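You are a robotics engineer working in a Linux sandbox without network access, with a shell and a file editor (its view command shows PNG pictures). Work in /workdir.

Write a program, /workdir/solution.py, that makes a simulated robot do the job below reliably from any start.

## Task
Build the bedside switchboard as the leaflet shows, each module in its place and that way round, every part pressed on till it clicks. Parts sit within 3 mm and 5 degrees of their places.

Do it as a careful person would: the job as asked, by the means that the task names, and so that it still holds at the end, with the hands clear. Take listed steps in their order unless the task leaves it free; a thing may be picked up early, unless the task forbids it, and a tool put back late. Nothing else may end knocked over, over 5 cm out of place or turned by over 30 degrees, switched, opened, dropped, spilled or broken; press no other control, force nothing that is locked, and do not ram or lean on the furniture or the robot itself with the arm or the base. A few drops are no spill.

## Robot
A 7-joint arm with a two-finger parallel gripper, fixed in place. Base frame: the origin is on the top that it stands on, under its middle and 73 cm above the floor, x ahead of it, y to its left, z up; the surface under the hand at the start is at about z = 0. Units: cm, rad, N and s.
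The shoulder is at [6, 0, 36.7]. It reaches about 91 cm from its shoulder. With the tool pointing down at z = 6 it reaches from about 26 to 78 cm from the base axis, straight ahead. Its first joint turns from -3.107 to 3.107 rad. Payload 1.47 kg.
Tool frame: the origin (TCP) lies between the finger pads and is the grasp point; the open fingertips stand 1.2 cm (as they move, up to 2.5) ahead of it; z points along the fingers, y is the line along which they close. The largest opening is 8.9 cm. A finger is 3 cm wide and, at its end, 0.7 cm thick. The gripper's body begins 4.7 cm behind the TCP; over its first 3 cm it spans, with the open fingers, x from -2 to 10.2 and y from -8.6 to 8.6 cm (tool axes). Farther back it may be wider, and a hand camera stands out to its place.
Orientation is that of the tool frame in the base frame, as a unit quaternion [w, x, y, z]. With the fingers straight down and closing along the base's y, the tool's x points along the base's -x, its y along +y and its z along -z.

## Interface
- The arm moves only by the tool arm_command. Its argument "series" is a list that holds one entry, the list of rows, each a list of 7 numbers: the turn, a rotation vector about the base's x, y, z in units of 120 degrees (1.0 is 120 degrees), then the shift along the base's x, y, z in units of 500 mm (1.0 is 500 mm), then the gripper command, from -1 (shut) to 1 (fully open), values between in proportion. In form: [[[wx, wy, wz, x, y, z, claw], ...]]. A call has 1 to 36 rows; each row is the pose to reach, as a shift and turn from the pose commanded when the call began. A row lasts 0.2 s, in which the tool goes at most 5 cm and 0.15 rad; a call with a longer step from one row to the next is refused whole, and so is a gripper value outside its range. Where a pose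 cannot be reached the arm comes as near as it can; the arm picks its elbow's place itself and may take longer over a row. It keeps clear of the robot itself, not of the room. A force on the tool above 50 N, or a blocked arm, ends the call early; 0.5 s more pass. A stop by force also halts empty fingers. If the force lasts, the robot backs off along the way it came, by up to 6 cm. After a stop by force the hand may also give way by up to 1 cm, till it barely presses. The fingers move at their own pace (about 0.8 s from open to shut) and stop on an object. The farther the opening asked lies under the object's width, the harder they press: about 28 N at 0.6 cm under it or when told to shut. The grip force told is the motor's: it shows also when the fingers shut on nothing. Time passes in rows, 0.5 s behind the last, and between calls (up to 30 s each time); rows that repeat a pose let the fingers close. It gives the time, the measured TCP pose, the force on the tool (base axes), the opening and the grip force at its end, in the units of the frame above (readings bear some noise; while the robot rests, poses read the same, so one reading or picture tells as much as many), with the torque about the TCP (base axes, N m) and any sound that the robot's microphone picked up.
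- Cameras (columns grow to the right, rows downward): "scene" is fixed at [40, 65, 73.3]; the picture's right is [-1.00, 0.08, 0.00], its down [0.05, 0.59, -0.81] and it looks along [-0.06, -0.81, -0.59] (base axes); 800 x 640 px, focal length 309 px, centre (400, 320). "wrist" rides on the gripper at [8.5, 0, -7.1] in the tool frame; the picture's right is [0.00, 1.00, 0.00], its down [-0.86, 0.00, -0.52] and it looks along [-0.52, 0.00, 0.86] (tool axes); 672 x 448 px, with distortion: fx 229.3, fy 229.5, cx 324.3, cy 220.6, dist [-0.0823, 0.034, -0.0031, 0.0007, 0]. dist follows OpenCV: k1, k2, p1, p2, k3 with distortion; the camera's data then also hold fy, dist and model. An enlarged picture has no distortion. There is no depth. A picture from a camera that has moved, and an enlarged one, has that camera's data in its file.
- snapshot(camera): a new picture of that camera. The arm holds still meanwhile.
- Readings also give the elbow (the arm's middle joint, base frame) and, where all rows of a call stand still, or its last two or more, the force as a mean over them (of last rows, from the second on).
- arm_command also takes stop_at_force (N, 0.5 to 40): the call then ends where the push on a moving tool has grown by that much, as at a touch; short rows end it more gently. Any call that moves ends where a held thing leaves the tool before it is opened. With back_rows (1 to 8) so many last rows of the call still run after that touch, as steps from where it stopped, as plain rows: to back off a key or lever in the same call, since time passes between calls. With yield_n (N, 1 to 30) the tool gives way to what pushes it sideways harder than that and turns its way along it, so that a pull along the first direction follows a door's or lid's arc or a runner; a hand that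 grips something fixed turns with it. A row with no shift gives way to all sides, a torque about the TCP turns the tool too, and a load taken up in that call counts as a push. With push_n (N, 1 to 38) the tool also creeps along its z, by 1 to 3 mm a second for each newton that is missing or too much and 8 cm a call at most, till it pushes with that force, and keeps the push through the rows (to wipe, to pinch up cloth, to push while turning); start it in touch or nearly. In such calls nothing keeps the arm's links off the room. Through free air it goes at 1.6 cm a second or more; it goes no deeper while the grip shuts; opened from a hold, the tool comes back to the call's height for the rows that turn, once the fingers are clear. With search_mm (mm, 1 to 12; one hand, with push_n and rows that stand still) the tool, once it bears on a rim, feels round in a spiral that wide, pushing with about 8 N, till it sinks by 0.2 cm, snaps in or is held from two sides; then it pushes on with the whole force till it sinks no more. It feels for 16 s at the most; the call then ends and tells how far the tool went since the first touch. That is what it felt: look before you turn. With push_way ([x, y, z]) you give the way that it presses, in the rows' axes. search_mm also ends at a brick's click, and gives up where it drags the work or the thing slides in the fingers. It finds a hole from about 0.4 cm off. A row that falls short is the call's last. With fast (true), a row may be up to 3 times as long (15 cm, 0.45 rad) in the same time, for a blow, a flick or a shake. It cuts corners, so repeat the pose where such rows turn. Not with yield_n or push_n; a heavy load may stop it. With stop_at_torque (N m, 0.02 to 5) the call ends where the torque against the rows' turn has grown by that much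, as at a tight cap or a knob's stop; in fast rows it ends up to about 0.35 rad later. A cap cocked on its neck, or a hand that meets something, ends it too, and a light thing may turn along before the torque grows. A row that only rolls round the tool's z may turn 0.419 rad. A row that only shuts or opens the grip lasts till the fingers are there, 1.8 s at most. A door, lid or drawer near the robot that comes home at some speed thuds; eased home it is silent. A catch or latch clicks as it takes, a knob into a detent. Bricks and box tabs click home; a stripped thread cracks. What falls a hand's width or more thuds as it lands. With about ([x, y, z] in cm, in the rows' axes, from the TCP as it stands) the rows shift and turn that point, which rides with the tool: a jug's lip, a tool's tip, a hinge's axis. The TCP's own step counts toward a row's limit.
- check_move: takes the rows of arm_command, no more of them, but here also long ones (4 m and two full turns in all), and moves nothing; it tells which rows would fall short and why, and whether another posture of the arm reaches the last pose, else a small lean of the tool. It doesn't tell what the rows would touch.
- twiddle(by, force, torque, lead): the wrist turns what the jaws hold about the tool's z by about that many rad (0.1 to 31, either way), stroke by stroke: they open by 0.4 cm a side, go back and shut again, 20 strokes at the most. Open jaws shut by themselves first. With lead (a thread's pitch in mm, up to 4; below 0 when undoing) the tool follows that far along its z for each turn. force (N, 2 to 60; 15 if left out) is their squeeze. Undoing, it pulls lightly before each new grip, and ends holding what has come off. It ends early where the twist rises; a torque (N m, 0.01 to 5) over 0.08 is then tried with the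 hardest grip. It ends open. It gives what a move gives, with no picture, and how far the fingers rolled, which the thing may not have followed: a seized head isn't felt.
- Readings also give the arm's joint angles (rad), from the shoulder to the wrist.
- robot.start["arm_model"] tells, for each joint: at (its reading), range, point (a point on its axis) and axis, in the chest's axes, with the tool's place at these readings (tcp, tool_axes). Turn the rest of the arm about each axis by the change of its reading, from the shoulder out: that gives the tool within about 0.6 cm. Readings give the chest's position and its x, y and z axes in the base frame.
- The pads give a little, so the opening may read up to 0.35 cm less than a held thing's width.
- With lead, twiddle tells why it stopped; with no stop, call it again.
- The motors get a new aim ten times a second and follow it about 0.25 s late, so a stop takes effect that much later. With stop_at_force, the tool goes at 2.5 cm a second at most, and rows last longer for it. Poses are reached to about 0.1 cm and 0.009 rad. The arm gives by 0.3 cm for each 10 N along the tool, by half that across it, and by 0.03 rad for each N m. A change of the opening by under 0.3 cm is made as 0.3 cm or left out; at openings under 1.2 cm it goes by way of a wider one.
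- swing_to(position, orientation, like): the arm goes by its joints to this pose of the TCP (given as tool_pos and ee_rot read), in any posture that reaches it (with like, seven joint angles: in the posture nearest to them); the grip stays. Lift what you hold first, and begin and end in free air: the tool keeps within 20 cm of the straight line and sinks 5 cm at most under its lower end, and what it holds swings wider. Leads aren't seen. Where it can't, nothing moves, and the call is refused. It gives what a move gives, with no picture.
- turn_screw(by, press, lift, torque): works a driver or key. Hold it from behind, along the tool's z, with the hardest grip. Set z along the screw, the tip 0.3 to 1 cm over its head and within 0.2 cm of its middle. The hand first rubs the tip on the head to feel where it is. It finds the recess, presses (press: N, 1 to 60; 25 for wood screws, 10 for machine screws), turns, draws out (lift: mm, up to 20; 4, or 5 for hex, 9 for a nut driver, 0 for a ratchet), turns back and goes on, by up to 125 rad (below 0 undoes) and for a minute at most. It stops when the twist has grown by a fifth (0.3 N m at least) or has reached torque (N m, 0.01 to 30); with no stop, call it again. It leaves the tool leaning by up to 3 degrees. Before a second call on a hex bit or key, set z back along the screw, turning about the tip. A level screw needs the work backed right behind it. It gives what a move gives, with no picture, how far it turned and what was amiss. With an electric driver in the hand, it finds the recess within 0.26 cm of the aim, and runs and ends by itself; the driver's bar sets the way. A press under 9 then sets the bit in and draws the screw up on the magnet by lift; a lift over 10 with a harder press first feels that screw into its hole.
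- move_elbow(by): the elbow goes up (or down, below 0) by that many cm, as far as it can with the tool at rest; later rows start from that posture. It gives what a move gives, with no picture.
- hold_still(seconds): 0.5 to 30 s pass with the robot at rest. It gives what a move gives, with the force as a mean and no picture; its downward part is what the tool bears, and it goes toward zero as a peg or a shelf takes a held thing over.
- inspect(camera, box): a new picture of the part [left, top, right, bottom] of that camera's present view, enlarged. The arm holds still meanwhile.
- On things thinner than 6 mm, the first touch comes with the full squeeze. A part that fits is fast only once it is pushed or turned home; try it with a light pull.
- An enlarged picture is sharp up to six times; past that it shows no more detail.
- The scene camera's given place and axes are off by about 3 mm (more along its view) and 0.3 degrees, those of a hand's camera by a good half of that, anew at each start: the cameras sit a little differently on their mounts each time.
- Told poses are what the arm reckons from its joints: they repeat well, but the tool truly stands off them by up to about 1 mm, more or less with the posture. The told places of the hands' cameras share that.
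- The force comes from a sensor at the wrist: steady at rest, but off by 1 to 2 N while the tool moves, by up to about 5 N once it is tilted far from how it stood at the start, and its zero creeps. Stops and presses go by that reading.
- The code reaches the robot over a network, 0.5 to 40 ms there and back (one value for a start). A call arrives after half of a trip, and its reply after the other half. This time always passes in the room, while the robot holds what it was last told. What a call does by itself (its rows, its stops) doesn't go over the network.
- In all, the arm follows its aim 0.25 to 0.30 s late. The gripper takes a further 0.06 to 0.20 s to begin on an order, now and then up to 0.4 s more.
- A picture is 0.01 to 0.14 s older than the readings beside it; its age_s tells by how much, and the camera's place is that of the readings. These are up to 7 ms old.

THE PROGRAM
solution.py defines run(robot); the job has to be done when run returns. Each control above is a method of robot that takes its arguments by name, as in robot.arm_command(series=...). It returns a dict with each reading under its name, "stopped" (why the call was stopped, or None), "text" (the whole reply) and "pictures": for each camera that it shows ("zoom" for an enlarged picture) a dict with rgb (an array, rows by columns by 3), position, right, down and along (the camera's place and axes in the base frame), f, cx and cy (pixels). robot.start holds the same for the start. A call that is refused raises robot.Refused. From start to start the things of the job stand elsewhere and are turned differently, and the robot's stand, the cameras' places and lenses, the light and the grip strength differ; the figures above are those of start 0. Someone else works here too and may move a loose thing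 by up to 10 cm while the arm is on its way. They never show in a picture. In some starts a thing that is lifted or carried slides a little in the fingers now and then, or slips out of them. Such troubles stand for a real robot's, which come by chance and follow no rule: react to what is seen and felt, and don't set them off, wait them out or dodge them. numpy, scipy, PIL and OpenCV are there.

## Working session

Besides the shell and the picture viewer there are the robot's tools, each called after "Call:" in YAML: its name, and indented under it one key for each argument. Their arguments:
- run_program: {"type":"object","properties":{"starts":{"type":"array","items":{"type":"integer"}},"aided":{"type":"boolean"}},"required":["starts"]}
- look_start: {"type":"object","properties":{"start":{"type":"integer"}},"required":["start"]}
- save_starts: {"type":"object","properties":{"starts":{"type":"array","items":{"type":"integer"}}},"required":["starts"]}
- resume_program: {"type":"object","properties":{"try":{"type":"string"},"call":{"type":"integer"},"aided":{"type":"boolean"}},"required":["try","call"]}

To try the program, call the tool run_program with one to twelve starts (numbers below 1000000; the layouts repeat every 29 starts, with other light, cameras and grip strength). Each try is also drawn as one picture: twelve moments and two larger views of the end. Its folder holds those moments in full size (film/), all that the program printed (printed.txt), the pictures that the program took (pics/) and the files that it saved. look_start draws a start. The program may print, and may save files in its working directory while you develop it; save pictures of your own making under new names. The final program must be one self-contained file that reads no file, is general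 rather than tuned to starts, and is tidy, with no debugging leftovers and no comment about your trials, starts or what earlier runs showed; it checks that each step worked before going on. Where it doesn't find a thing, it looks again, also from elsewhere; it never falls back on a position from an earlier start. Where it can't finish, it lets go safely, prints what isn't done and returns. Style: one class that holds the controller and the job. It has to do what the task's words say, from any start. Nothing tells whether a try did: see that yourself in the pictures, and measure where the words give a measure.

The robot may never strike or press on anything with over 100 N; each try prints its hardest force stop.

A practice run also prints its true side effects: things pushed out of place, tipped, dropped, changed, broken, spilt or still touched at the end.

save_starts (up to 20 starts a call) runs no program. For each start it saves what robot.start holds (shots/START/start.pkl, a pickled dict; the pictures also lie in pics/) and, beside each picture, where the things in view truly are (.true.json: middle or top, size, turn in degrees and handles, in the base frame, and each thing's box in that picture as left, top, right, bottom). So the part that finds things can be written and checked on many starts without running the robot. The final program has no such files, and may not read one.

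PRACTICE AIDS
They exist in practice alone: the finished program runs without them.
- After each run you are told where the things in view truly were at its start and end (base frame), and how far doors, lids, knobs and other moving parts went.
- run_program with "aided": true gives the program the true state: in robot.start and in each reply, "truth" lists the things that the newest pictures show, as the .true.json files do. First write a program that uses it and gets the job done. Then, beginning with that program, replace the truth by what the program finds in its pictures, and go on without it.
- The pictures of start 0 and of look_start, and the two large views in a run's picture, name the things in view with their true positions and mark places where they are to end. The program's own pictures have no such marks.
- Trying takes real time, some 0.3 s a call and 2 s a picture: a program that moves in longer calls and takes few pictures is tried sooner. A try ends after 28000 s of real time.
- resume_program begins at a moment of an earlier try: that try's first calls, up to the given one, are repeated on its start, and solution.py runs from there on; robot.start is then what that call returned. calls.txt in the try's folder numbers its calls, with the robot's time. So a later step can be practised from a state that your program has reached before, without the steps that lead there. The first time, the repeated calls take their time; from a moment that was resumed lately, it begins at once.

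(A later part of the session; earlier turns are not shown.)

```bash
cd /workdir; cat src/30_robot.py
```

```text
# ---------------------------------------------------------------------------------- the job

STEPS_OF_LEAFLET = [("grid", (0, 0, 0)), *[(kind, (x, y, -0.8)) for kind, (x, y, _) in zip(ORDER, SLOTS)],
                    ("cover", (0, 0, 0.8)), *[("knob", (x, y, 2.6)) for x, y, _ in SLOTS[4:6]]]
WHOLE = (-54, 54, -28, 27)


def lies_in(part, place):
    """Whether a part lies in this place and only wants pressing."""
    off = inverse(place) @ likenesses(part)
    return part.tries < 2 and ((np.linalg.norm(off[:, :2, 3], axis=1) < 0.25) & (off[:, 2, 3] < 1.0)
                               & (np.linalg.norm(rotation_vector(off), axis=1) < (0.2 if part.kind == "knob" else 0.08))).any()


class Fitter:
    """Drives the arm and builds the switchboard. Whatever fails raises RuntimeError, and is then tried afresh."""

    def __init__(self, robot):
        self.robot = robot
        self.lens = robot.start["pictures"]["wrist"]
        self.mount = np.eye(4)
        self.room = UNKNOWN_ROOM
        self.shunned = blocks()
        self.site = self.seat = self.white = self.overview = self.lost_at = None
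        self.held = self.hold = self.taken_from = None
        self.loose, self.built, self.steps = [], [], list(STEPS_OF_LEAFLET)
        self.clicks = self.searches = self.surveys = self.checked = 0
        self.opening = WIDEST
        self.read(robot.start)

    # ---- moving

    def read(self, reply):
        w, x, y, z = reply["ee_rot"]
        self.pose = shift(reply["tool_pos"]) @ turn(Rotation.from_quat([x, y, z, w]).as_rotvec())
        self.joints = np.array(reply["joint angles"])
        self.width = reply["gripper_width"]
        self.reply = reply
        self.clicks += any(sound in reply.get("text", "").partition("heard:")[2] for sound in ("snap", "click"))
        if self.held and ("left the tool" in (reply["stopped"] or "") or reply["gripper_force"] < 3):
            kind, self.held, self.lost_at = self.held.kind, None, self.pose[:3, 3]
            raise RuntimeError(f"the {kind} slipped out of the fingers")

    def obstacles(self, but=None):
        return np.concatenate([self.room] + [solid_of(part) for part in self.loose + self.built if part is not but])

    def work_so_far(self):
        return np.concatenate([solid_of(part) for part in self.built])

    def carried(self):
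        return np.concatenate([hand(self.width)] + ([placed(self.hold, SHAPES[self.held.kind].blocks)] if self.held else []))

    def glide(self, *goals, opening=None, steps=(3.0, 3.0, 3.0), hold=0, **options):
        """Moves the tool straight through the goals, by such steps a row; tells whether the call was cut short."""
        self.opening = self.opening if opening is None else opening
        path = [self.pose]
        for goal, step in zip(goals, steps):
            start = path[-1]
            way, twist = (goal - start)[:3, 3], rotation_vector(goal @ inverse(start))
            count = int(max(np.linalg.norm(way) / step, np.linalg.norm(twist) / 0.12)) + 1
            for share in np.arange(1, count + 1) / count:
                path.append(turn(share * twist) @ start)
                path[-1][:3, 3] = start[:3, 3] + share * way
        path = np.array(path[1:] + path[-1:] * hold)
        claw = np.full((len(path), 1), np.clip(2 * self.opening / WIDEST - 1, -1, 1))
        rows = np.hstack([rotation_vector(path @ inverse(self.pose)) / np.radians(120), (path - self.pose)[:, :3, 3] / 50, claw])
        try:
            self.read(self.robot.arm_command(series=[rows.tolist()], **options))
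        except self.robot.Refused as refusal:
            raise RuntimeError(f"a move was refused: {refusal}") from refusal
        return self.reply["stopped"]

    def grip(self, opening):
        if abs(opening - self.opening) > 0.1 or abs(opening - self.width) > 0.3:
            self.glide(self.pose, opening=opening)

    def push(self, force, rows, **options):
        """Presses straight down on the spot; tells whether something clicked."""
        before = self.clicks
        self.glide(hold=rows, push_n=force, push_way=[0, 0, -1], **options)
        return self.clicks > before

    def swing(self, goal, splits=3):
        """One swing by the joints, cut up where the tool would stray far from the straight line."""
        T = arm(sweep(self.joints, goal))[0]
        path = T[:, :3, 3]
        strays = np.linalg.norm(path - np.linspace(path[0], path[-1], len(path)), axis=1).max() > 17
        sinks = path[:, 2].min() < path[[0, -1], 2].min() - 4
        if not (splits and (strays or sinks)):
            x, y, z, w = Rotation.from_matrix(T[-1, :3, :3]).as_quat().tolist()
            try:
                self.read(self.robot.swing_to(position=path[-1].tolist(), orientation=[w, x, y, z], like=goal.tolist()))
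            except self.robot.Refused as refusal:
                if not splits:
                    raise RuntimeError(f"the arm finds no way: {refusal}") from refusal
            else:
                if self.reply["stopped"]:
                    raise RuntimeError(self.reply["stopped"])
                return
        self.swing((self.joints + goal) / 2, splits - 1)
        self.swing(goal, splits - 1)

    def travel(self, goal):
        stops = route(self.joints, goal, self.carried(), self.obstacles())
        if stops is None:
            raise RuntimeError("there is no clear way")
        for stop in stops:
            self.swing(stop)

    def hover(self, T, near):
        q, reached = settle_joints(T[None], near[None])
        if not reached[0]:
            raise RuntimeError("the work is out of reach")
        self.travel(q[0])

    def withdraw(self):
        """Takes the hand out from among the things: straight up with a load, else back along the fingers."""
        up = shift(np.linspace(1, LIFT, 4)[:, None] * Z) @ self.pose
        if self.held and hand_clearance(up, hand(self.width), self.obstacles()).min() > 0.2:
            self.glide(up[-1], steps=[1.2])
        else:
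            first = shift((0.8 if self.held else 0.1) * Z) @ self.pose
            self.glide(first, first @ shift(-BACK * Z), steps=[1.2, 1.7])

    # ---- looking

    def look(self, target, side, far):
        """Puts the camera where it sees the target from as near to the given side as it can, if anywhere."""
        ring, about, roll, rise = lattice([0, 0.2, 0.4, 0.7], np.arange(6) * np.pi / 3, np.arange(12) * np.pi / 6, [0.2, 0.4]).T
        keep = (ring > 0) | (about == 0)
        facing = turn(np.arccos(unit(side)[2]) * unit(np.cross(Z, side))) @ spin(Z, about) @ spin(X, ring)
        camera = shift(target) @ facing @ shift(far * Z) @ DOWN @ spin(Z, roll) @ spin(X, -rise)
        T, fixed = camera @ inverse(CAMERA), self.obstacles()
        keep &= (facing[:, 2, 2] > 0.55) & ~hidden(camera[:, :3, 3], target + Z, STAND)
        keep[keep] = hand_clearance(T[keep], self.carried(), fixed) > 2.5
        q, cost = postures(T[keep], fixed, self.joints)
        cost += (5 * ring + rise)[keep]
        for best in np.argsort(cost)[:5]:
            if np.isfinite(cost[best]) and route(self.joints, q[best], self.carried(), fixed) is not None:
                self.travel(q[best])
                return True
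        return False

    def photo(self, points):
        """An enlarged picture of the hand's camera that takes in the points."""
        lens = self.lens
        rays = carry(inverse(self.pose @ CAMERA), points)
        flat = np.clip(rays[:, :2] / np.maximum(rays[:, 2:], 1), -1.8, 1.8)
        square = np.minimum((flat ** 2).sum(1, keepdims=True), 2)
        pixels = flat * (1 + lens["dist"][0] * square + lens["dist"][1] * square ** 2) * lens["f"] + [lens["cx"], lens["cy"]]
        height, width = lens["rgb"].shape[:2]
        low = np.clip(pixels.min(0), 0, [width - 40, height - 110])
        high = np.clip(pixels.max(0), low + 30, [width, height - 70])
        picture = self.robot.inspect(camera="wrist", box=[int(v) for v in (*low, *high)])["pictures"]["zoom"]
        return view_of(picture, self.mount, placed(self.pose, hand(self.width)[:-2]))

    def screens(self, but=None):
        return grown(np.concatenate([STAND, self.obstacles(but)]), -0.12)

    def find_site(self):
        """Finds the case; the room and the first survey are laid out from it."""
        outward = self.pose[:3, 3] * [1, 1, 0]
        self.glide(shift(-unit(outward) * max(0, np.linalg.norm(outward) - 36)) @ self.pose)
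        views = []
        for x, y in ((38, -4), (35, -30), (35, 25), (42, -15), (42, 10), (28, -40), (28, 40)):
            if self.look(np.array([x, y, 2]), np.array([-0.1, 0, 1]), 46):
                views.append(self.photo(lattice([x - 23, x + 27], [y - 45, y + 45], [2])))
                pose = find_case(views[-1:]) if len(views) < 4 else find_case(views)
                if pose is not None:
                    self.built = [new_part("case", pose)]
                    self.lay_out(pose)
                    return
        raise RuntimeError("the case is not to be seen")

    def lay_out(self, case):
        self.site = shift(case[:3, 3] * [1, 1, 0]) @ spin(Z, heading(case))
        self.room = placed(self.site, ROOM)
        self.seat = self.site @ shift((BOARD_TOP + 4.2) * Z)

    def views_of(self, middle, tiles, far, height=2):
        """Pictures of tiles (x0, x1, y0, y1) of the site from four sides, taken well above whatever lies there."""
        sides = carry(spin(Z, 0.6 * np.sin(2 * self.searches)), [[0, 0.1, 1], [-0.7, 0.35, 1], [0, -0.7, 1], [0.7, 0.35, 1]])
        views, room = [], self.room
        self.room = np.concatenate([room, placed(self.site, blocks((-60, 60, -35, 30, 0, min(9, self.pose[2, 3] - 4))))])
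        try:
            for side in sides:
                if self.look(at(self.site, [*middle, height]), self.site[:3, :3] @ side, far):
                    views += [self.photo(carry(self.site, lattice(tile[:2], tile[2:], [height]))) for tile in tiles]
        finally:
            self.room = room
        return views

    def survey(self):
        """Looks the whole table over, and more closely at what it isn't sure of."""
        views = [view for x in (0, -34, 34) for view in self.views_of((x, 2), [(x - 18, x + 18, -25, 2), (x - 18, x + 18, 1, 27)], 37)]
        if self.white is None:
            case = self.built[0]
            case.pose = fit(SHAPES["case"], case.pose, views, blocks())[0]
            self.lay_out(case.pose)
            plates = [find_plate(kind, views, self.site, WHOLE, solid_of(case)) for kind in PLATES]
            self.loose = [plate for plate in plates if plate]
            self.mount = calibrate([case] + self.loose, views)
            self.lay_out(case.pose)
            self.white = usual(tones_at(carry(self.site, lattice([-6, -3, 0, 3, 6], [-3, 0, 3], [2])), views, blocks()))
        self.take_stock(views, WHOLE, 0.5)
        self.surveys += 1
        for part in self.loose if self.surveys < 4 else []:
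            if part.match < 0.6 and part.kind not in PLATES:
                self.forget(part)
                self.search(part.pose[:3, 3], 9)

    def search(self, place, reach):
        """Looks over the surroundings of a place."""
        x, y, _ = at(inverse(self.site), place)
        span = (x - reach, x + reach, y - reach, y + reach)
        self.take_stock(self.views_of((x, y), [span], max(2 * reach, 26)), span, 0.57)

    def search_work(self):
        """Looks whether a small part has fallen onto the work."""
        posture, before = self.overview
        middle = newly_there(before, self.view_from_above(posture), self.site)
        if middle is None or any(self.over_work(part) for part in self.loose):
            return
        x, y, z = at(inverse(self.site), middle)
        self.room, room = np.concatenate([self.room, placed(self.site, blocks((-10, 10, -8, 8, 0, 12)))]), self.room
        try:
            views = self.views_of((x, y), [(x - 6, x + 6, y - 6, y + 6)], 24, z)
        finally:
            self.room = room
        self.searches += 1
        work, best = self.work_so_far(), new_part(None, None, 0.5)
        for kind in sorted(set(self.wanted())):
            poses, scores = guesses_on_work(kind, middle, work)
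            places = [self.seat @ shift(spot) for other, spot in self.steps if look_of(other) == kind]
            sunk = (shift(np.array([0.2, 0.7, 1.3, 2])[:, None, None] * Z) @ places).reshape(-1, 4, 4)
            T, match = best_fit(kind, np.concatenate([poses, sunk]), np.concatenate([scores, np.zeros(len(sunk))]), views, grown(work, -0.15), 10)
            best = new_part(kind, T, match) if match > best.match else best
        if best.kind:
            self.loose.append(best)
            study(best, views, self.screens(best))
            self.name_modules()

    def account_for_parts(self):
        """Looks for a part that has fallen or gone from its place: on the work, nearby, and then everywhere."""
        if self.lost_at is None:
            return
        plate_lost = set(PLATES) & set(self.missing())
        if self.wanted() and len(self.built) > 1:
            self.search_work()
        if self.missing():
            self.search(self.lost_at, 22 if plate_lost else 14)
        self.lost_at = None
        if self.missing():
            self.survey()

    def missing(self):
        kinds = [kind for kind, _ in self.steps]
        for part in self.loose:
            kinds.remove(part.kind)
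        return kinds

    def wanted(self):
        return [look_of(kind) for kind in self.missing() if kind not in PLATES]

    def forget(self, part):
        self.loose = [other for other in self.loose if other is not part]

    def lose(self, part):
        self.forget(part)
        self.lost_at = part.pose[:3, 3]

    def over_work(self, part):
        x, y, z = at(inverse(self.site) @ part.pose, middle_of(part.kind))
        return abs(x) < 11 and abs(y) < 8.5 and z > 5

    def take_stock(self, views, span, least):
        """Brings what is known of the loose parts in a span of the site up to date."""
        def inside(part):
            x, y, _ = at(inverse(self.site), part.pose[:3, 3])
            return span[0] + 1 < x < span[1] - 1 and span[2] + 1 < y < span[3] - 1

        self.searches += 1
        self.loose = [part for part in self.loose if not inside(part) or self.confirm(part, views)]
        for kind in sorted(set(PLATES) & set(self.missing())):
            plate = find_plate(kind, views, self.site, span, self.work_so_far())
            self.loose += [plate] if plate else []
        known = np.concatenate([STAND, placed(self.site, NOT_PARTS)] + [solid_of(part) for part in self.loose + self.built])
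        found = find_small(views, self.white, self.site, span, known, self.wanted(), least) if self.wanted() else []
        self.loose += found
        seen = [part for part in self.loose if inside(part) or any(part is new for new in found)]
        for part in seen:
            study(part, views, self.screens(part))
        self.name_modules()
        for part in seen:
            part.pose = rested(part.kind, part.pose, self.site)

    def name_modules(self):
        parts = [part for part in self.loose + [self.held] if part and part.kind in NARROW]
        identify(parts, [kind for kind, _ in self.steps if kind in NARROW], self.white)

    def confirm(self, part, views):
        """Fits a part anew about where it was; tells whether it is there."""
        form, others, middle = SHAPES[part.kind], self.screens(part), at(part.pose, middle_of(part.kind))
        T, match = fit(form, part.pose, views, others, slack=LEVEL)
        if match < SURE and part.kind not in PLATES:
            x, y, yaw = lattice(*[np.arange(-5, 6) * 0.3] * 2, np.arange(-3, 4) * 0.17).T
            poses = shift(middle + np.column_stack([x, y, 0 * x])) @ spin(Z, yaw) @ shift(-middle) @ part.pose
            other = fit(form, poses[rough_match(form, poses, views).argmax()], views, others, slack=LEVEL)
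            T, match = other if other[1] > match + 0.05 else (T, match)
        part.match = match
        if match > 0.45:
            part.pose = T @ spin(Z, -heading(inverse(part.pose) @ T)) if part.kind == "knob" else T
        return match > 0.45

    def view_from_above(self, posture):
        self.grip(WIDEST)
        self.travel(posture)
        return self.photo(carry(self.site, lattice([-11, 11], [-8.5, 8.5], [7.5])))

    def check_work(self):
        """Measures where the work stands now: from one side, and from the other too if it has moved or a plate is next."""
        q, cost = postures(self.site @ shift(21 * Z) @ DOWN @ spin(Z, np.array([0, np.pi])), self.obstacles(), self.joints)
        base = [part for part in self.built if part.kind in ("case",) + PLATES][-1]
        form, views, T, match = SHAPES[base.kind], [], None, 0
        others = grown(np.concatenate([blocks()] + [solid_of(part) for part in self.built[2:] if base.kind == "grid"]), 0.15)
        thorough = base is self.built[-1] or self.steps[0][0] in PLATES
        for best in np.argsort(cost)[:np.isfinite(cost).sum()]:
            views.append(self.view_from_above(q[best]))
            self.overview = q[best], views[-1]
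            T, match = fit(form, base.pose, views, others, (0.4, 0.3, 0.2, 0.15, 0.1, 0.1), LEVEL)
            if not thorough and match > 0.5 and np.abs(carry(T - base.pose, corners(form.blocks))).max() < 0.17:
                return
        if match < 0.4:
            guess = flat_guesses(form, base.pose[2, 3], views, self.site, (-12, 12, -12, 12), 1)[0][1]
            T, match = fit(form, guess @ spin(Z, np.pi * (guess[:3, 0] @ self.site[:3, 0] < 0)), views, others, slack=LEVEL)
        if match < 0.4:
            raise RuntimeError("the work is not to be made out")
        change = T @ inverse(base.pose)
        self.seat = change @ self.seat
        for part in self.built:
            part.pose = change @ part.pose

    # ---- handling

    def shun(self, T):
        """Keeps the next plans away from a tool pose that has failed."""
        self.shunned = np.concatenate([self.shunned, placed(T, blocks((-0.5, 0.5, -0.5, 0.5, -16, -15)))])

    def in_the_way(self, part):
        return np.concatenate([self.obstacles(part), self.shunned])

    def pick(self, part, plan):
        """Takes a part up as planned. Tells False if a last look at it calls for a new plan."""
        self.grip(plan.width + plan.play)
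        try:
            self.travel(plan.start)
        except RuntimeError:
            self.shun(plan.pose @ plan.grip)
            raise
        kind, before = part.kind, part.pose
        views = [self.photo(corners(grown(solid_of(part), 1.8)))]
        if not self.confirm(part, views):
            self.lose(part)
            raise RuntimeError(f"the {kind} is no longer where it was")
        study(part, views, self.screens(part))
        self.name_modules()
        change = inverse(before) @ part.pose
        if part.kind != kind or np.linalg.norm(change[:3, 3]) > 0.7 or np.linalg.norm(rotation_vector(change)) > 0.15:
            return False
        pose = part.pose @ inverse(before) @ plan.pose
        T = pose @ plan.grip
        self.glide(T @ shift(-0.75 * BACK * Z), T, stop_at_force=6)
        arrived = np.linalg.norm((self.pose - T)[:3, 3]) < 0.4
        if arrived:
            self.glide(self.pose, opening=plan.width - 0.8)
        if not (arrived and -0.55 < self.width - plan.width < 0.6):
            self.lose(part)
            self.shun(T)
            self.grip(plan.width + plan.play)
            self.withdraw()
            raise RuntimeError(f"the fingers missed the {kind}" if arrived else f"the fingers met something by the {kind}")
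        self.forget(part)
        self.held, self.hold, self.taken_from = part, inverse(self.pose) @ pose, (pose, plan.start)
        self.withdraw()
        return True

    def let_go(self, play):
        part, self.held = self.held, None
        part.pose = self.pose @ self.hold
        self.loose.append(part)
        self.glide(self.pose, opening=min(self.width + play, WIDEST))
        return part

    def put(self, goal, end):
        """Lowers the held part till it touches the ground in the given pose, and lets it settle there."""
        self.travel(end)
        T = goal @ inverse(self.hold)
        self.glide(shift(1.5 * Z) @ T, shift(0.5 * Z) @ T, shift(-0.35 * Z) @ T, steps=(1, 1, 0.17), stop_at_force=3)
        part = self.let_go(1.2)
        part.pose = goal if self.over_work(part) else settled(part.kind, part.pose, self.site)
        part.moves += 1
        self.withdraw()

    def rake(self, part, plan):
        self.grip(0)
        self.travel(plan.start)
        part.pose = shift(0.8 * plan.way) @ part.pose
        self.lose(part)
        if not self.glide(plan.begin, stop_at_force=6):
            self.glide(shift(plan.way) @ plan.begin, steps=[0.35], stop_at_force=8)
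        self.withdraw()

    def rearrange(self, part):
        """Brings a small part one move nearer to standing upright in the open; tells whether there is such a move."""
        plan = plan_turning(part, self.site, self.in_the_way(part), self.joints)
        if plan:
            if self.pick(part, plan):
                self.put(plan.goal, plan.end)
            return True
        plan = plan_raking(part, self.site, self.in_the_way(part), self.joints)
        if plan:
            self.rake(part, plan)
        return plan is not None

    def free(self, part):
        """Moves a part, or else one of its neighbours, so that it becomes easier to take."""
        near = [other for other in self.loose if other is not part and distance(other.pose[:3, 3], solid_of(part)).min() < 12]
        near.sort(key=lambda other: np.linalg.norm((other.pose - part.pose)[:3, 3]))
        if not any(self.rearrange(other) for other in [part] + near if other.kind not in PLATES):
            self.shunned = blocks()
            self.lose(part)
            raise RuntimeError(f"the {part.kind} can't be reached")

    def make_room(self):
        """Moves the small parts that the growing switchboard would shut in."""
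        later = np.concatenate([self.room, placed(self.site, blocks((-10.5, 10.5, -8, 8, 0, 8.7)))])
        for part in self.loose:
            if part.kind not in PLATES and not part.moves and distance(part.pose[:3, 3], later[-1:])[0] < 9:
                if not ways_to_take(part, 0.8, 5, later, self.joints):
                    self.rearrange(part)

    def next_part(self, kind):
        """The loose part to deal with next: one that lies on the work, else the one of the kind that is nearest to ready."""
        self.account_for_parts()
        if all(part.kind != kind for part in self.loose):
            if len(self.built) > 1:
                self.search_work()
            if all(part.kind != kind for part in self.loose):
                self.survey()
        parts = [part for part in self.loose if part.kind == kind or self.over_work(part)]
        if not parts:
            raise RuntimeError(f"the {kind} is not to be found")
        return max(parts, key=lambda part: (self.over_work(part), part.pose[2, 2] > 0.99, part.moves))

    # ---- building

    def check_hold(self):
        """Looks at the held part, in case it has slid in the fingers or is not what it seemed."""
        part, T = self.held, self.pose @ self.hold
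        form, give = SHAPES[part.kind], 0.03 if part.kind == "knob" else 0.3
        views = [self.photo(corners(grown(placed(T, form.blocks), 0.8)))]
        slid, turned = [fit(form, T, views, blocks(), (0.6, 0.45, 0.3, 0.2, 0.15, 0.1), slack, self.pose[:3, :3]) for slack in
                        ((give / 3, 0.05, give, 0.002, 0.01, 0.002), (0.4, 0.05, 0.4, 0.002, 0.2, 0.002))]
        part.pose = (turned if turned[1] > slid[1] + (0.22 if part.kind == "knob" else 0.12) else slid)[0]
        self.hold = inverse(self.pose) @ part.pose
        if part.kind in NARROW:
            part.step = None
            study(part, views, blocks())
            self.name_modules()

    def height_over(self, place):
        return (self.pose @ self.hold - place)[2, 3]

    def set_in(self, place, near):
        """Sets the held part in its place and pushes it home as far as the fingers can; tells whether it clicked."""
        kind, before = self.held.kind, self.clicks
        rise, depth = (5.0, 0.0) if kind in PLATES else (2.8, 0.3) if kind == "knob" else (5.5, 0.9)
        self.hover(shift(rise * Z) @ place @ inverse(self.hold), near)
        for attempt in range(3):
            self.check_hold()
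            if self.held.kind != kind:
                raise RuntimeError(f"what seemed the {kind} is the {self.held.kind}")
            T = place @ inverse(self.hold)
            self.glide(shift((rise - 0.5) * Z) @ T, shift((depth + 1.5) * Z) @ T, shift(depth * Z) @ T, steps=(1, 1, 0.25), stop_at_force=4)
            for _ in range(3):
                if kind != "cover" and self.clicks == before and self.height_over(place) > depth + 0.35:
                    self.push(8, 3, search_mm=4 + attempt)
            entered = self.height_over(place) < (1.6 if kind == "cover" else depth + 0.45)
            for force in (25, 34):
                if kind not in PLATES and self.clicks == before and (entered or kind == "knob"):
                    self.push(force, 6, yield_n=2)
            if entered or self.clicks > before:
                return self.clicks > before
            self.glide(shift(0.8 * Z) @ self.pose, shift(rise * Z) @ T, steps=(0.4, 1))
        raise RuntimeError(f"the {kind} won't go into its place")

    def press_home(self, part, place):
        """Presses on a part with the shut fingers, in its middle and then round about, till it clicks."""
        if part.kind in PLATES:
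            spots = [(0, 0), (-8.6, 0), (8.6, 0), (0, -6.8), (0, 6.8), (0, 0)]
        else:
            spots = [(0.5, y) for y in ((0,) if part.kind == "knob" else (0, -1.5, 1.5, 0))]
        top, before = corners(SHAPES[part.kind].blocks)[:, 2].max(), self.clicks
        part.tries += 1
        self.grip(0)
        for x, y in spots:
            T = shift(at(place, [x, y, top]) + lead(0) * Z) @ spin(Z, heading(place)) @ DOWN @ spin(Z, np.array([0, np.pi]))
            q, cost = postures(T, self.obstacles(), self.joints)
            T = T[cost.argmin()]
            self.hover(shift(3 * Z) @ T, q[cost.argmin()])
            self.glide(shift(1.2 * Z) @ T, T, steps=(1, 0.25), stop_at_force=5)
            if self.clicks == before:
                self.push(36, 8, yield_n=2)
            excess = (self.pose - T)[2, 3]
            self.glide(shift(4 * Z) @ self.pose)
            if self.clicks > before:
                return
        if excess > 0.1:
            part.pose = shift(excess * Z) @ place
            raise RuntimeError(f"the {part.kind} won't click home")
        print(f"the {part.kind} is down in its place, but was not heard to click")

    def do_step(self):
        """Does the next step of the leaflet."""
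        kind, spot = self.steps[0]
        if self.checked < len(self.built):
            self.check_work()
            self.checked = len(self.built)
        if kind == "grid":
            self.make_room()
        place = self.seat @ shift(spot)
        for _ in range(9):
            part, clicked = self.next_part(kind), False
            if part.kind == kind and lies_in(part, place):
                break
            plan = plan_setting(part, place, self.in_the_way(part), self.joints) if part.kind == kind else None
            if not plan:
                self.free(part)
            elif self.pick(part, plan):
                clicked = self.set_in(place, plan.end)
                self.glide(shift(np.clip(0.03 * self.reply["ft_force"][2], 0, 1) * Z) @ self.pose)
                self.let_go(0.8)
                self.glide(shift(3 * Z) @ self.pose)
                break
        else:
            raise RuntimeError(f"the {kind} won't come to hand")
        if not clicked:
            self.press_home(part, place)
        self.forget(part)
        self.built.append(new_part(kind, place))
        self.steps.pop(0)
        self.shunned = blocks()

    def recover(self):
        """Puts back what is held, and takes the hand clear."""
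        if self.held:
            self.put(*self.taken_from)
        elif hand_clearance(self.pose, hand(self.width), self.obstacles())[0] < 1.2:
            self.withdraw()

    def finish(self):
        """Leaves the hand empty and clear of everything."""
        with suppress(RuntimeError):
            self.recover()
        with suppress(RuntimeError):
            if self.held:
                self.glide(shift(-self.pose[2, 3] * Z) @ self.pose, steps=[1.5], stop_at_force=4)
                self.let_go(1.2)
                self.withdraw()
            self.glide(shift(max(0, 22 - self.pose[2, 3]) * Z) @ self.pose, stop_at_force=8)

    def work(self):
        failures = 0
        for _ in range(100):
            if not self.steps or failures > 9:
                break
            try:
                if failures:
                    self.recover()
                if self.site is None:
                    self.find_site()
                if not self.surveys:
                    self.survey()
                self.do_step()
                failures = 0
            except RuntimeError as trouble:
                print(trouble)
                failures += 1
        self.finish()
        print("not done: " + ", ".join(kind for kind, _ in self.steps) if self.steps else "the switchboard is built")


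def run(robot):
    Fitter(robot).work()
```

```bash
cd /workdir; cat src/10_geom.py src/15_parts.py
```

```text
"""Builds the bedside switchboard: grid frame, eleven modules, cover plate and two knobs.

Lengths are in cm and angles in rad. A pose is a 4 x 4 matrix. A block is a box given as five
rows: its middle, its three axes and its half sizes. Most functions take whole batches of them.
"""
from contextlib import suppress
from functools import cache
from types import SimpleNamespace

import cv2
import numpy as np
from scipy import ndimage
from scipy.optimize import linear_sum_assignment
from scipy.sparse.csgraph import dijkstra
from scipy.spatial.transform import Rotation

# ---------------------------------------------------------------------------------- geometry

X, Y, Z = np.eye(3)


def unit(v):
    return v / np.maximum(np.linalg.norm(v, axis=-1, keepdims=True), 1e-9)


def turn(vector):
    """The pose that turns by a rotation vector."""
    vector = np.asarray(vector, float)
    T = np.tile(np.eye(4), vector.shape[:-1] + (1, 1))
    T[..., :3, :3] = Rotation.from_rotvec(vector.reshape(-1, 3)).as_matrix().reshape(vector.shape + (3,))
    return T


def spin(axis, angle):
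    return turn(np.multiply.outer(angle, axis))


def shift(vector):
    vector = np.asarray(vector, float)
    T = np.tile(np.eye(4), vector.shape[:-1] + (1, 1))
    T[..., :3, 3] = vector
    return T


def inverse(T):
    back = np.zeros_like(T)
    back[..., :3, :3] = np.swapaxes(T[..., :3, :3], -1, -2)
    back[..., :3, 3] = -(T[..., None, :3, 3] @ T[..., :3, :3])[..., 0, :]
    back[..., 3, 3] = 1
    return back


def rotation_vector(T):
    return Rotation.from_matrix(T[..., :3, :3].reshape(-1, 3, 3)).as_rotvec().reshape(T.shape[:-2] + (3,))


def carry(T, points):
    """Points (n, 3) as the poses T carry them."""
    return np.asarray(points, float) @ np.swapaxes(T[..., :3, :3], -1, -2) + T[..., None, :3, 3]


def at(T, point):
    return T[..., :3, :3] @ np.asarray(point, float) + T[..., :3, 3]


def heading(T):
    return np.arctan2(T[..., 1, 0], T[..., 0, 0])


def wrapped(angle):
    return (angle + np.pi) % (2 * np.pi) - np.pi


def lattice(*axes):
    return np.stack(np.meshgrid(*axes, indexing="ij"), -1).reshape(-1, len(axes)).astype(float)


def blocks(*spans):
    """Blocks from spans (x0, x1, y0, y1, z0, z1)."""
    s = np.array(spans, float).reshape(-1, 3, 2)
    axes = np.tile(np.eye(3), (len(s), 1, 1))
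    return np.concatenate([s.mean(2)[:, None], axes, np.abs(s[:, None, :, 1] - s[:, None, :, 0]) / 2], 1)


def placed(T, B):
    """Blocks (n, 5, 3) as the poses T carry them."""
    out = B @ np.swapaxes(T[..., None, :3, :3], -1, -2)
    out[..., 0, :] += T[..., None, :3, 3]
    out[..., 4, :] = B[:, 4]
    return out


def grown(B, by):
    B = B.copy()
    B[..., 4, :] += by
    return B


def corners(B):
    signs = lattice([-1, 1], [-1, 1], [-1, 1])
    return (B[:, None, 0] + (signs * B[:, None, 4]) @ B[:, 1:4]).reshape(-1, 3)


def in_blocks(points, B):
    """Points (..., 3) in the frame of each block: (..., n, 3)."""
    flat = B[:, 1:4].reshape(-1, 3)
    return (points @ flat.T).reshape(points.shape[:-1] + (len(B), 3)) - (B[:, 1:4] @ B[:, 0, :, None])[..., 0]


def distance(points, B):
    """Signed distance of points (..., 3) from each block: (..., n)."""
    over = np.abs(in_blocks(points, B)) - B[:, 4]
    return np.linalg.norm(np.maximum(over, 0), axis=-1) + np.minimum(over.max(-1), 0)


def separation(A, B):
    """The widest gap between pairs of blocks along any separating axis; below 0 they overlap."""
    R = A[:, 1:4] @ B[:, 1:4].transpose(0, 2, 1)
    t = (A[:, 1:4] @ (B[:, 0] - A[:, 0])[..., None])[..., 0]
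    a, b, Q = A[:, 4], B[:, 4], np.abs(R)
    by_a = np.abs(t) - a - (Q @ b[..., None])[..., 0]
    by_b = np.abs((t[:, None] @ R)[:, 0]) - b - (a[:, None] @ Q)[:, 0]
    i, j = [1, 2, 0], [2, 0, 1]
    by_edges = (np.abs(t[:, j, None] * R[:, i] - t[:, i, None] * R[:, j]) - a[:, i, None] * Q[:, j]
                - a[:, j, None] * Q[:, i] - b[:, None, i] * Q[:, :, j] - b[:, None, j] * Q[:, :, i] - 1e-4)
    by_edges = by_edges / np.sqrt(np.maximum(1 - R * R, 1e-6))
    return np.concatenate([by_a, by_b, by_edges.reshape(-1, 9)], 1).max(1)


def clearance(T, moving, fixed, limit=3.0):
    """For each pose, the gap between the blocks it carries and the fixed ones, up to a limit."""
    T = T.reshape(-1, 4, 4)
    gap = np.full(len(T), float(limit))
    radius = np.linalg.norm(moving[:, 4], axis=1)
    if len(T):
        reach = (np.linalg.norm(moving[:, 0], axis=1) + radius).max() + limit
        middle = T[:, :3, 3].mean(0)
        fixed = fixed[distance(middle, fixed) < reach + np.linalg.norm(T[:, :3, 3] - middle, axis=1).max()]
    if len(T) and len(fixed):
        A = placed(T, moving)
        n, m, k = np.nonzero(distance(A[:, :, 0], fixed) < radius[:, None] + limit)
        np.minimum.at(gap, n, separation(A[n, m], fixed[k]))
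    return gap


def hidden(points, eye, B):
    """Which points a block hides from the eye."""
    if not len(B):
        return np.zeros(points.shape[:-1], bool)
    start = in_blocks(points, B)
    way = in_blocks(np.asarray(eye, float), B) - start
    way[np.abs(way) < 1e-9] = 1e-9
    a, b = (-B[:, 4] - start) / way, (B[:, 4] - start) / way
    return (np.minimum(np.maximum(a, b).min(-1), 1) > np.maximum(np.minimum(a, b).max(-1), 0)).any(-1)


# ---------------------------------------------------------------------------------- the robot

LINKS = np.array([[6, 0, 36.7], [0, 0, 0], [0, 0, 29.3], [5.25, 0, 0], [-7.75, 0, 34.25],
                  [0, 0, 0], [-7.6, 0, 9.7], [0, 0, 15.0]])
SHOULDER = LINKS[0]
LOW = np.array([-2.6, -0.95, -1.3, 0.44, -2.4, -1.2, -3.0])
HIGH = np.array([2.6, 1.9, 1.3, 3.08, 2.4, 2.3, 3.0])
DOWN = np.diag([-1.0, 1, -1, 1])
CAMERA = np.array([[0, -0.8564, -0.5164, 8.5], [1, 0, 0, 0], [0, -0.5164, 0.8564, -7.1], [0, 0, 0, 1]])
WIDEST = 8.88
STAND = np.concatenate([
    blocks((-13.8, 14.3, -13.7, 21.6, 6.6, 10.3), (-1, 12.4, -6.4, 6.4, 10, 11.5), (1, 11, -5, 5, 10, 30),
           (0, 12, -7, 7, 27, 43), (-14, -7, 13, 20, 10, 110)),
    placed(spin(Z, np.arange(4) * np.pi / 4), blocks((-12.6, 12.6, -5.2, 5.2, 0, 7)))[:, 0]])


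def lead(opening):
    """How far the fingertips stand ahead of the TCP."""
    return float(np.interp(opening, [0, 0.8, 2.2, 4.4, 6.7, 8.9], [2.45, 2.52, 2.53, 2.39, 1.99, 1.27]))


def fingers(opening, shut=None):
    """Both fingers and their links; with shut, all that the pads sweep between the two openings."""
    shut = opening if shut is None else shut
    y, tip = opening / 2, lead(opening)
    one = [(-1.52, 1.52, shut / 2, y + 0.7, tip - 4.3, max(tip, lead(shut))),
           (-0.9, 0.9, y, y + 1.45, tip - 4.5, tip - 0.95), (-1.5, 1.5, y, y + 1.9, tip - 5.6, tip - 3.9),
           (-1.1, 1.1, y, y + 3.6, tip - 8, tip - 5.2), (-0.9, 0.9, y, 6.1 + 0.6 * y, -9, tip - 6.3)]
    return blocks(*one, *[(a, b, -c, -d, e, f) for a, b, c, d, e, f in one])


HAND = np.concatenate([
    blocks((-2.4, 3.1, -5.3, 5.3, -8.4, -4.7), (-3.9, 3.9, -5.3, 5.3, -19.5, -8.4), (-5.8, -3, -2.8, 2.8, -12.3, -8.2)),
    placed(CAMERA, blocks((-1.6, 1.6, -1.5, 1.5, -3.0, 0.0), (-0.7, 0.7, -1, 7.5, -3.2, -1.0)))])


def hand(opening, shut=None):
    return np.concatenate([fingers(opening, shut), HAND])


def arm(q):
    """For joint angles (n, 7): the tool's poses, and a point on each joint's axis and that axis."""
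    x, y, z = (np.tile(v, (len(q), 1)) for v in (X, Y, Z))
    p, points, axes = 0, [], []
    for i, link in enumerate(LINKS):
        p = p + x * link[0] + y * link[1] + z * link[2]
        if i == 7:
            break
        c, s = np.cos(q[:, i, None]), np.sin(q[:, i, None])
        points.append(p)
        axes.append(y if i % 2 else z)
        x, y, z = (c * x - s * z, y, s * x + c * z) if i % 2 else (c * x + s * y, c * y - s * x, z)
    T = shift(p)
    T[:, :3, :3] = np.stack([-x, -y, z], 2)
    return T, np.stack(points, 1), np.stack(axes, 1)


def settle_joints(T, q, rounds=18):
    """Joint angles for the poses T, sought from q on, and whether they reach them."""
    q = np.clip(q, LOW, HIGH)
    ease = np.array([1, 1, 0.25, 1, 1, 1, 1])
    for k in range(rounds + 1):
        now, points, axes = arm(q)
        error = np.concatenate([(T - now)[:, :3, 3] / 25, rotation_vector(T @ inverse(now))], 1)
        if k == rounds:
            break
        J = np.concatenate([np.cross(axes, now[:, None, :3, 3] - points) / 25, axes], 2)
        pull = (J @ error[..., None])[..., 0]
        free = ease * ~(((q <= LOW) & (pull < 0)) | ((q >= HIGH) & (pull > 0)))
        J = J * free[..., None]
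        damping = 2e-5 + 0.05 * (error ** 2).sum(1)[:, None, None]
        step = free * (J @ np.linalg.solve(J.transpose(0, 2, 1) @ J + damping * np.eye(6), error[..., None]))[..., 0]
        q = np.clip(q + step / np.maximum(1, np.abs(step).max(1, keepdims=True) / 0.5), LOW, HIGH)
    return q, np.linalg.norm(error, axis=1) < 2e-3


def posture_guess(T, flipped):
    """Joint angles with the elbow up that come near the poses T, the wrist flipped or not."""
    q = np.zeros((len(T), 7))
    behind = at(T, [0, 0, -24.7]) - SHOULDER
    wrist = behind - (-7.6 if flipped else 7.6) * unit(behind * [1, 1, 0])
    upper, fore = np.hypot(5.25, 29.3), np.hypot(7.75, 34.25)
    for _ in range(3):
        out, far = np.hypot(wrist[:, 0], wrist[:, 1]), np.clip(np.linalg.norm(wrist, axis=1), 14, 64.6)
        q[:, 0] = np.arctan2(wrist[:, 1], wrist[:, 0])
        q[:, 1] = np.arctan2(out, wrist[:, 2]) - np.arccos((upper ** 2 + far ** 2 - fore ** 2) / (2 * upper * far)) - 0.177
        q[:, 3] = np.arccos((far ** 2 - upper ** 2 - fore ** 2) / (2 * upper * fore)) + 0.4
        forearm = spin(Z, q[:, 0]) @ spin(Y, q[:, 1] + q[:, 3])
        M = forearm.transpose(0, 2, 1)[:, :3, :3] @ (T[:, :3, :3] * [-1, -1, 1])
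        sign = -1 if flipped else 1
        q[:, 4] = np.arctan2(sign * M[:, 1, 2], sign * M[:, 0, 2])
        q[:, 5] = sign * np.arccos(np.clip(M[:, 2, 2], -1, 1))
        q[:, 6] = np.arctan2(sign * M[:, 2, 1], -sign * M[:, 2, 0])
        wrist = 0.3 * wrist + 0.7 * (behind + 7.6 * (T @ spin(Z, np.pi - q[:, 6]))[:, :3, 0])
    return q


def hand_clearance(T, moving, fixed, limit=3.0):
    return clearance(T, moving, np.concatenate([STAND, fixed]), limit)


def arm_clearance(q, fixed):
    """The gap between the arm's links, taken as balls, and the blocks."""
    _, points, axes = arm(q)
    elbow, wrist = points[:, 3], points[:, 5]
    balls = [(0.5 * (points[:, 1] + elbow), 8), (elbow, 9), (0.6 * elbow + 0.4 * wrist, 7),
             (0.25 * elbow + 0.75 * wrist, 5.5), (wrist, 6), (points[:, 6] - 8 * axes[:, 6], 5), (points[:, 6], 4)]
    middles, radii = np.stack([b[0] for b in balls], 1), np.array([b[1] for b in balls])
    gap = (distance(middles, fixed).min(2) - radii).min(1)
    return np.minimum(gap, (distance(middles[:, 3:], STAND).min(2) - radii[3:]).min(1))


def awkwardness(q):
    """A cost for postures near the joints' limits, near full stretch or with the wrist twisted."""
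    room = np.minimum(q - LOW, HIGH - q)
    twist = 0.25 * np.abs(q[:, 4]) + 0.8 * np.abs(q[:, 2]) + 2 * np.clip(0.4 - q[:, 5], 0, 0.5)
    return (np.maximum(0, 0.3 - room) * 4).sum(1) + twist


def postures(T, fixed, near):
    """The best posture for each pose and its cost, which is infinite where there is none."""
    q, cost = np.zeros((len(T), 7)), np.full(len(T), np.inf)
    sought = np.flatnonzero(np.linalg.norm(at(T, [0, 0, -24.7]) - SHOULDER, axis=1) < 72.5)
    if len(sought):
        both = np.concatenate([T[sought]] * 2)
        found, reached = settle_joints(both, np.concatenate([posture_guess(T[sought], f) for f in (False, True)]))
        price = awkwardness(found) + 0.35 * np.abs(found - near).max(1)
        price[~reached | (arm_clearance(found, fixed) < 1.0)] = np.inf
        best = price.reshape(2, -1).argmin(0) * len(sought) + np.arange(len(sought))
        q[sought], cost[sought] = found[best], price[best]
    return q, cost


def sweep(start, end):
    """The postures that a swing passes through."""
    return np.linspace(start, end, int(np.abs(end - start).max() / 0.035) + 2)


def shortest_way(stops, passable):
    """The stops on a short way from the first posture to the second, or None. Legs are tested only when needed."""
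    lengths = np.linalg.norm((stops[:, None] - stops) * [1.5, 1.5, 1, 1, 0.6, 0.6, 0.4], axis=2)
    costs, proven = 0.7 + lengths + 0.15 * lengths ** 2, set()
    for _ in range(costs.size):
        before, way = dijkstra(costs, indices=1, return_predecessors=True)[1], [0]
        if before[0] < 0:
            break
        for _ in stops:
            way += [before[way[-1]]] if way[-1] != 1 else []
        for leg in set(zip(way, way[1:])) - proven:
            if not passable(*stops[list(leg)]):
                costs[leg] = costs[leg[::-1]] = np.inf
                break
            proven.add(leg)
        else:
            return stops[way[1:]]
    return None


def route(start, goal, moving, fixed):
    """Postures to swing through from start to goal, clear of the fixed blocks, or None."""
    def gaps(q):
        return np.minimum(hand_clearance(arm(q)[0], moving, fixed), arm_clearance(q, fixed) + 1)

    def free(q):
        away = np.linalg.norm(arm(q)[0][:, None, :3, 3] - places, axis=2)
        return gaps(q) > np.minimum(2.3, (spare + 0.1 * away).min(1))

    ends = np.array([start, goal])
    places, spare = arm(ends)[0][:, :3, 3], gaps(ends) - 0.25
    if free(sweep(start, goal)).all():
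        return [goal]
    bases = np.linspace(start, goal, 5)
    T = arm(bases)[0]
    inward = (42 - np.linalg.norm(T[:, :2, 3], axis=1, keepdims=True)) * unit(T[:, :3, 3] * [1, 1, 0])
    moves = [-7 * T[:, :3, 2]] + [up * Z + draw * inward for up, draw in ((6, 0), (11, 0.3), (15, 0.75), (21, 1))]
    raised = settle_joints((shift(moves) @ T).reshape(-1, 4, 4), np.tile(bases, (len(moves), 1)), 8)[0]
    chance = np.random.default_rng(0)
    for spread in (0, 0.6, 1, 1.5):
        strays = raised + chance.normal(0, spread * np.array([0.25, 0.2, 0, 0.25, 0.35, 0.35, 0.35]), raised.shape)
        stops = np.clip(np.concatenate([raised[-10:], strays]) if spread else raised, LOW, HIGH)
        way = shortest_way(np.concatenate([ends, stops[free(stops)]]), lambda a, b: free(sweep(a, b)).all())
        if way is not None:
            return way
    return None


# ---------------------------------------------------------------------------------- the things

BOARD_TOP = 1.7
ROOM = np.concatenate([
    blocks((-200, 200, -200, 200, -20, 0), (-41, 41, -14, 18, 0, BOARD_TOP), (-200, 200, 42, 70, 0, 200),
           (61, 90, -200, 200, 0, 200), (-200, 200, 22.5, 45, 53, 200), (-200, 200, 31, 45, 45, 53),
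           (-52, -34, 22.5, 36, 0, 5.5)),
    placed(shift([0, 18.3, 0]) @ spin(X, -0.47), blocks((-23.5, 23.5, 0, 12, 0, 30)))])
NOT_PARTS = np.concatenate([ROOM[-1:], blocks((-10, 10, -7.5, 7.5, 1.7, 6.5), (-53, -33, 21, 36, 0, 3))])
UNKNOWN_ROOM = np.concatenate([
    blocks((-200, 200, -200, 200, -20, 12)),
    placed(spin(Z, np.linspace(-1.6, 1.6, 9)), blocks((50, 90, -90, 90, 45, 200), (52, 90, -90, 90, 0, 22))).reshape(-1, 5, 3)])


def outline(ring, z, up, bevel=0.0, step=0.4, bright=0):
    """Marks along a level edge, whose ring runs anticlockwise round the solid.

    A mark is its place, the two faces' normals, and three numbers: its bevel, whether it also shows
    where both faces are in view, and whether the level face is the brighter side.
    """
    marks = []
    for a, b in zip(ring, np.roll(ring, -1, 0)):
        count = max(1, round(np.linalg.norm(b - a) / step))
        outward = unit(np.array([b[1] - a[1], a[0] - b[0], 0]))
        marks += [[[*(a + s * (b - a)), z], outward, up * Z, [bevel, 1, bright]] for s in np.linspace(0, 1, count + 2)[1:-1]]
    return np.array(marks)


def uprights(ring, heights, bevel=0.0, crease=1):
    """Marks along the upright edges of a prism."""
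    sides = np.roll(ring, -1, 0) - ring
    outward = unit(np.column_stack([sides[:, 1], -sides[:, 0], np.zeros(len(ring))]))
    return np.array([[[*ring[i], z], outward[i - 1], outward[i], [bevel, crease, 0]] for i in range(len(ring)) for z in heights])


def oblong(x, y, middle=(0, 0)):
    return np.array([[-x, -y], [x, -y], [x, y], [-x, y]]) + middle


def circle(radius, count):
    angle = np.arange(count) * 2 * np.pi / count
    return radius * np.column_stack([np.cos(angle), np.sin(angle)])


def shape(solid, *marks):
    return SimpleNamespace(blocks=solid, marks=np.concatenate(marks))


def module(half, *tops):
    """A module, with its origin under the middle of its body."""
    body, cap = oblong(half - 0.1, 2.0), oblong(half, 2.25)
    solid = blocks((0.1 - half, half - 0.1, -2, 2, 0, 2.2), (-half, half, -2.25, 2.25, 2.2, 3.3), *tops)
    return shape(solid, outline(body, 0, -1, 0.2), uprights(body, np.linspace(0.45, 1.9, 5)),
                 outline(cap, 2.2, -1), outline(cap, 3.3, 1, 0.1), uprights(cap, [2.45, 2.7, 2.95]))


PITCH, ROW = 2.3, 3.5
SLOTS = [(x * PITCH, ROW, 1.04) for x in np.arange(6) - 2.5] + [(-2 * PITCH, -ROW, 2.19)] + \
        [(x * PITCH, -ROW, 1.04) for x in np.arange(4) - 0.5]
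ORDER = ["indicator", "switch", "switch", "switch", "dimmer", "fan", "socket", "red", "switch", "charger", "blank"]
NARROW, PLATES = set(ORDER) - {"socket"}, ("grid", "cover")
ROCKER, SHAFT = (-0.87, 0.87, -1.9, 1.9, 3.3, 3.6), (-0.3, 0.3, -0.3, 0.3, 3.3, 4.3)
GRID_RIM = np.array([[-10, -7.5], [10, -7.5], [10, 7.5], [-8.25, 7.5], [-8.25, 5.75], [-10, 5.75]])
SHAPES = {
    "case": shape(blocks((-10, 10, -7.5, -7.2, 0, 4.8), (-10, 10, 7.2, 7.5, 0, 4.8), (-10, -9.7, -7.5, 7.5, 0, 4.8),
                         (9.7, 10, -7.5, 7.5, 0, 4.8), (-10, -8.45, 5.95, 7.5, 0, 5.6), (-8, 8, 0, 8.9, 0, 1.3),
                         (-11.4, 11.4, -6, 6, 0, 1.3)),
                  outline(oblong(10, 7.5), 4.8, 1, step=0.6, bright=1), uprights(oblong(10, 7.5), np.linspace(1, 4.2, 6)),
                  outline(oblong(0.775, 0.775, (-9.225, 6.725)), 5.6, 1)),
    "grid": shape(blocks((-10, 10, -7.5, 7.5, 0, 1.4)), outline(GRID_RIM, 1.4, 1, step=0.6),
                  *[outline(oblong(half, 2.05, (x, y))[::-1], 1.4, 1, step=0.7) for x, y, half in SLOTS]),
    "cover": shape(blocks((-10.45, 10.45, -7.95, 7.95, 0, 1.6)), outline(oblong(10.45, 7.95), 1.6, 1, step=0.6),
                   *[outline(oblong(7, 2.35, (0, y))[::-1], 1.6, 1, step=0.6) for y in (-ROW, ROW)]),
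    "knob": shape(blocks((-0.9, 0.9, -0.9, 0.9, 0, 1.5)), outline(circle(0.93, 20), 0, -1),
                  outline(circle(0.93, 20), 1.5, 1, 0.15), uprights(circle(0.93, 20), np.linspace(0.2, 1.2, 5), crease=0)),
    "socket": module(2.25), "charger": module(1.1), "blank": module(1.1), "switch": module(1.1, ROCKER),
    "red": module(1.1, ROCKER), "dimmer": module(1.1, SHAFT), "fan": module(1.1, SHAFT),
    "indicator": module(1.1, (-0.7, 0.7, -1.6, 1.6, 3.3, 3.5))}


def new_part(kind, pose, match=1.0):
    """A thing of the job, with how well it matched the pictures, and how often it has been put down and pressed.

    Its step is its cap's tones less its body's, and top the tones of its face.
    """
    return SimpleNamespace(kind=kind, pose=pose, match=match, moves=0, tries=0, step=None, top=None)


def look_of(kind):
    """The kind whose outline a part is sought by."""
    return "blank" if kind in NARROW else kind


def middle_of(kind):
    solid = corners(SHAPES[kind].blocks[:2])
    return (solid.min(0) + solid.max(0)) / 2


def solid_of(part):
    return placed(part.pose, SHAPES[part.kind].blocks)
```

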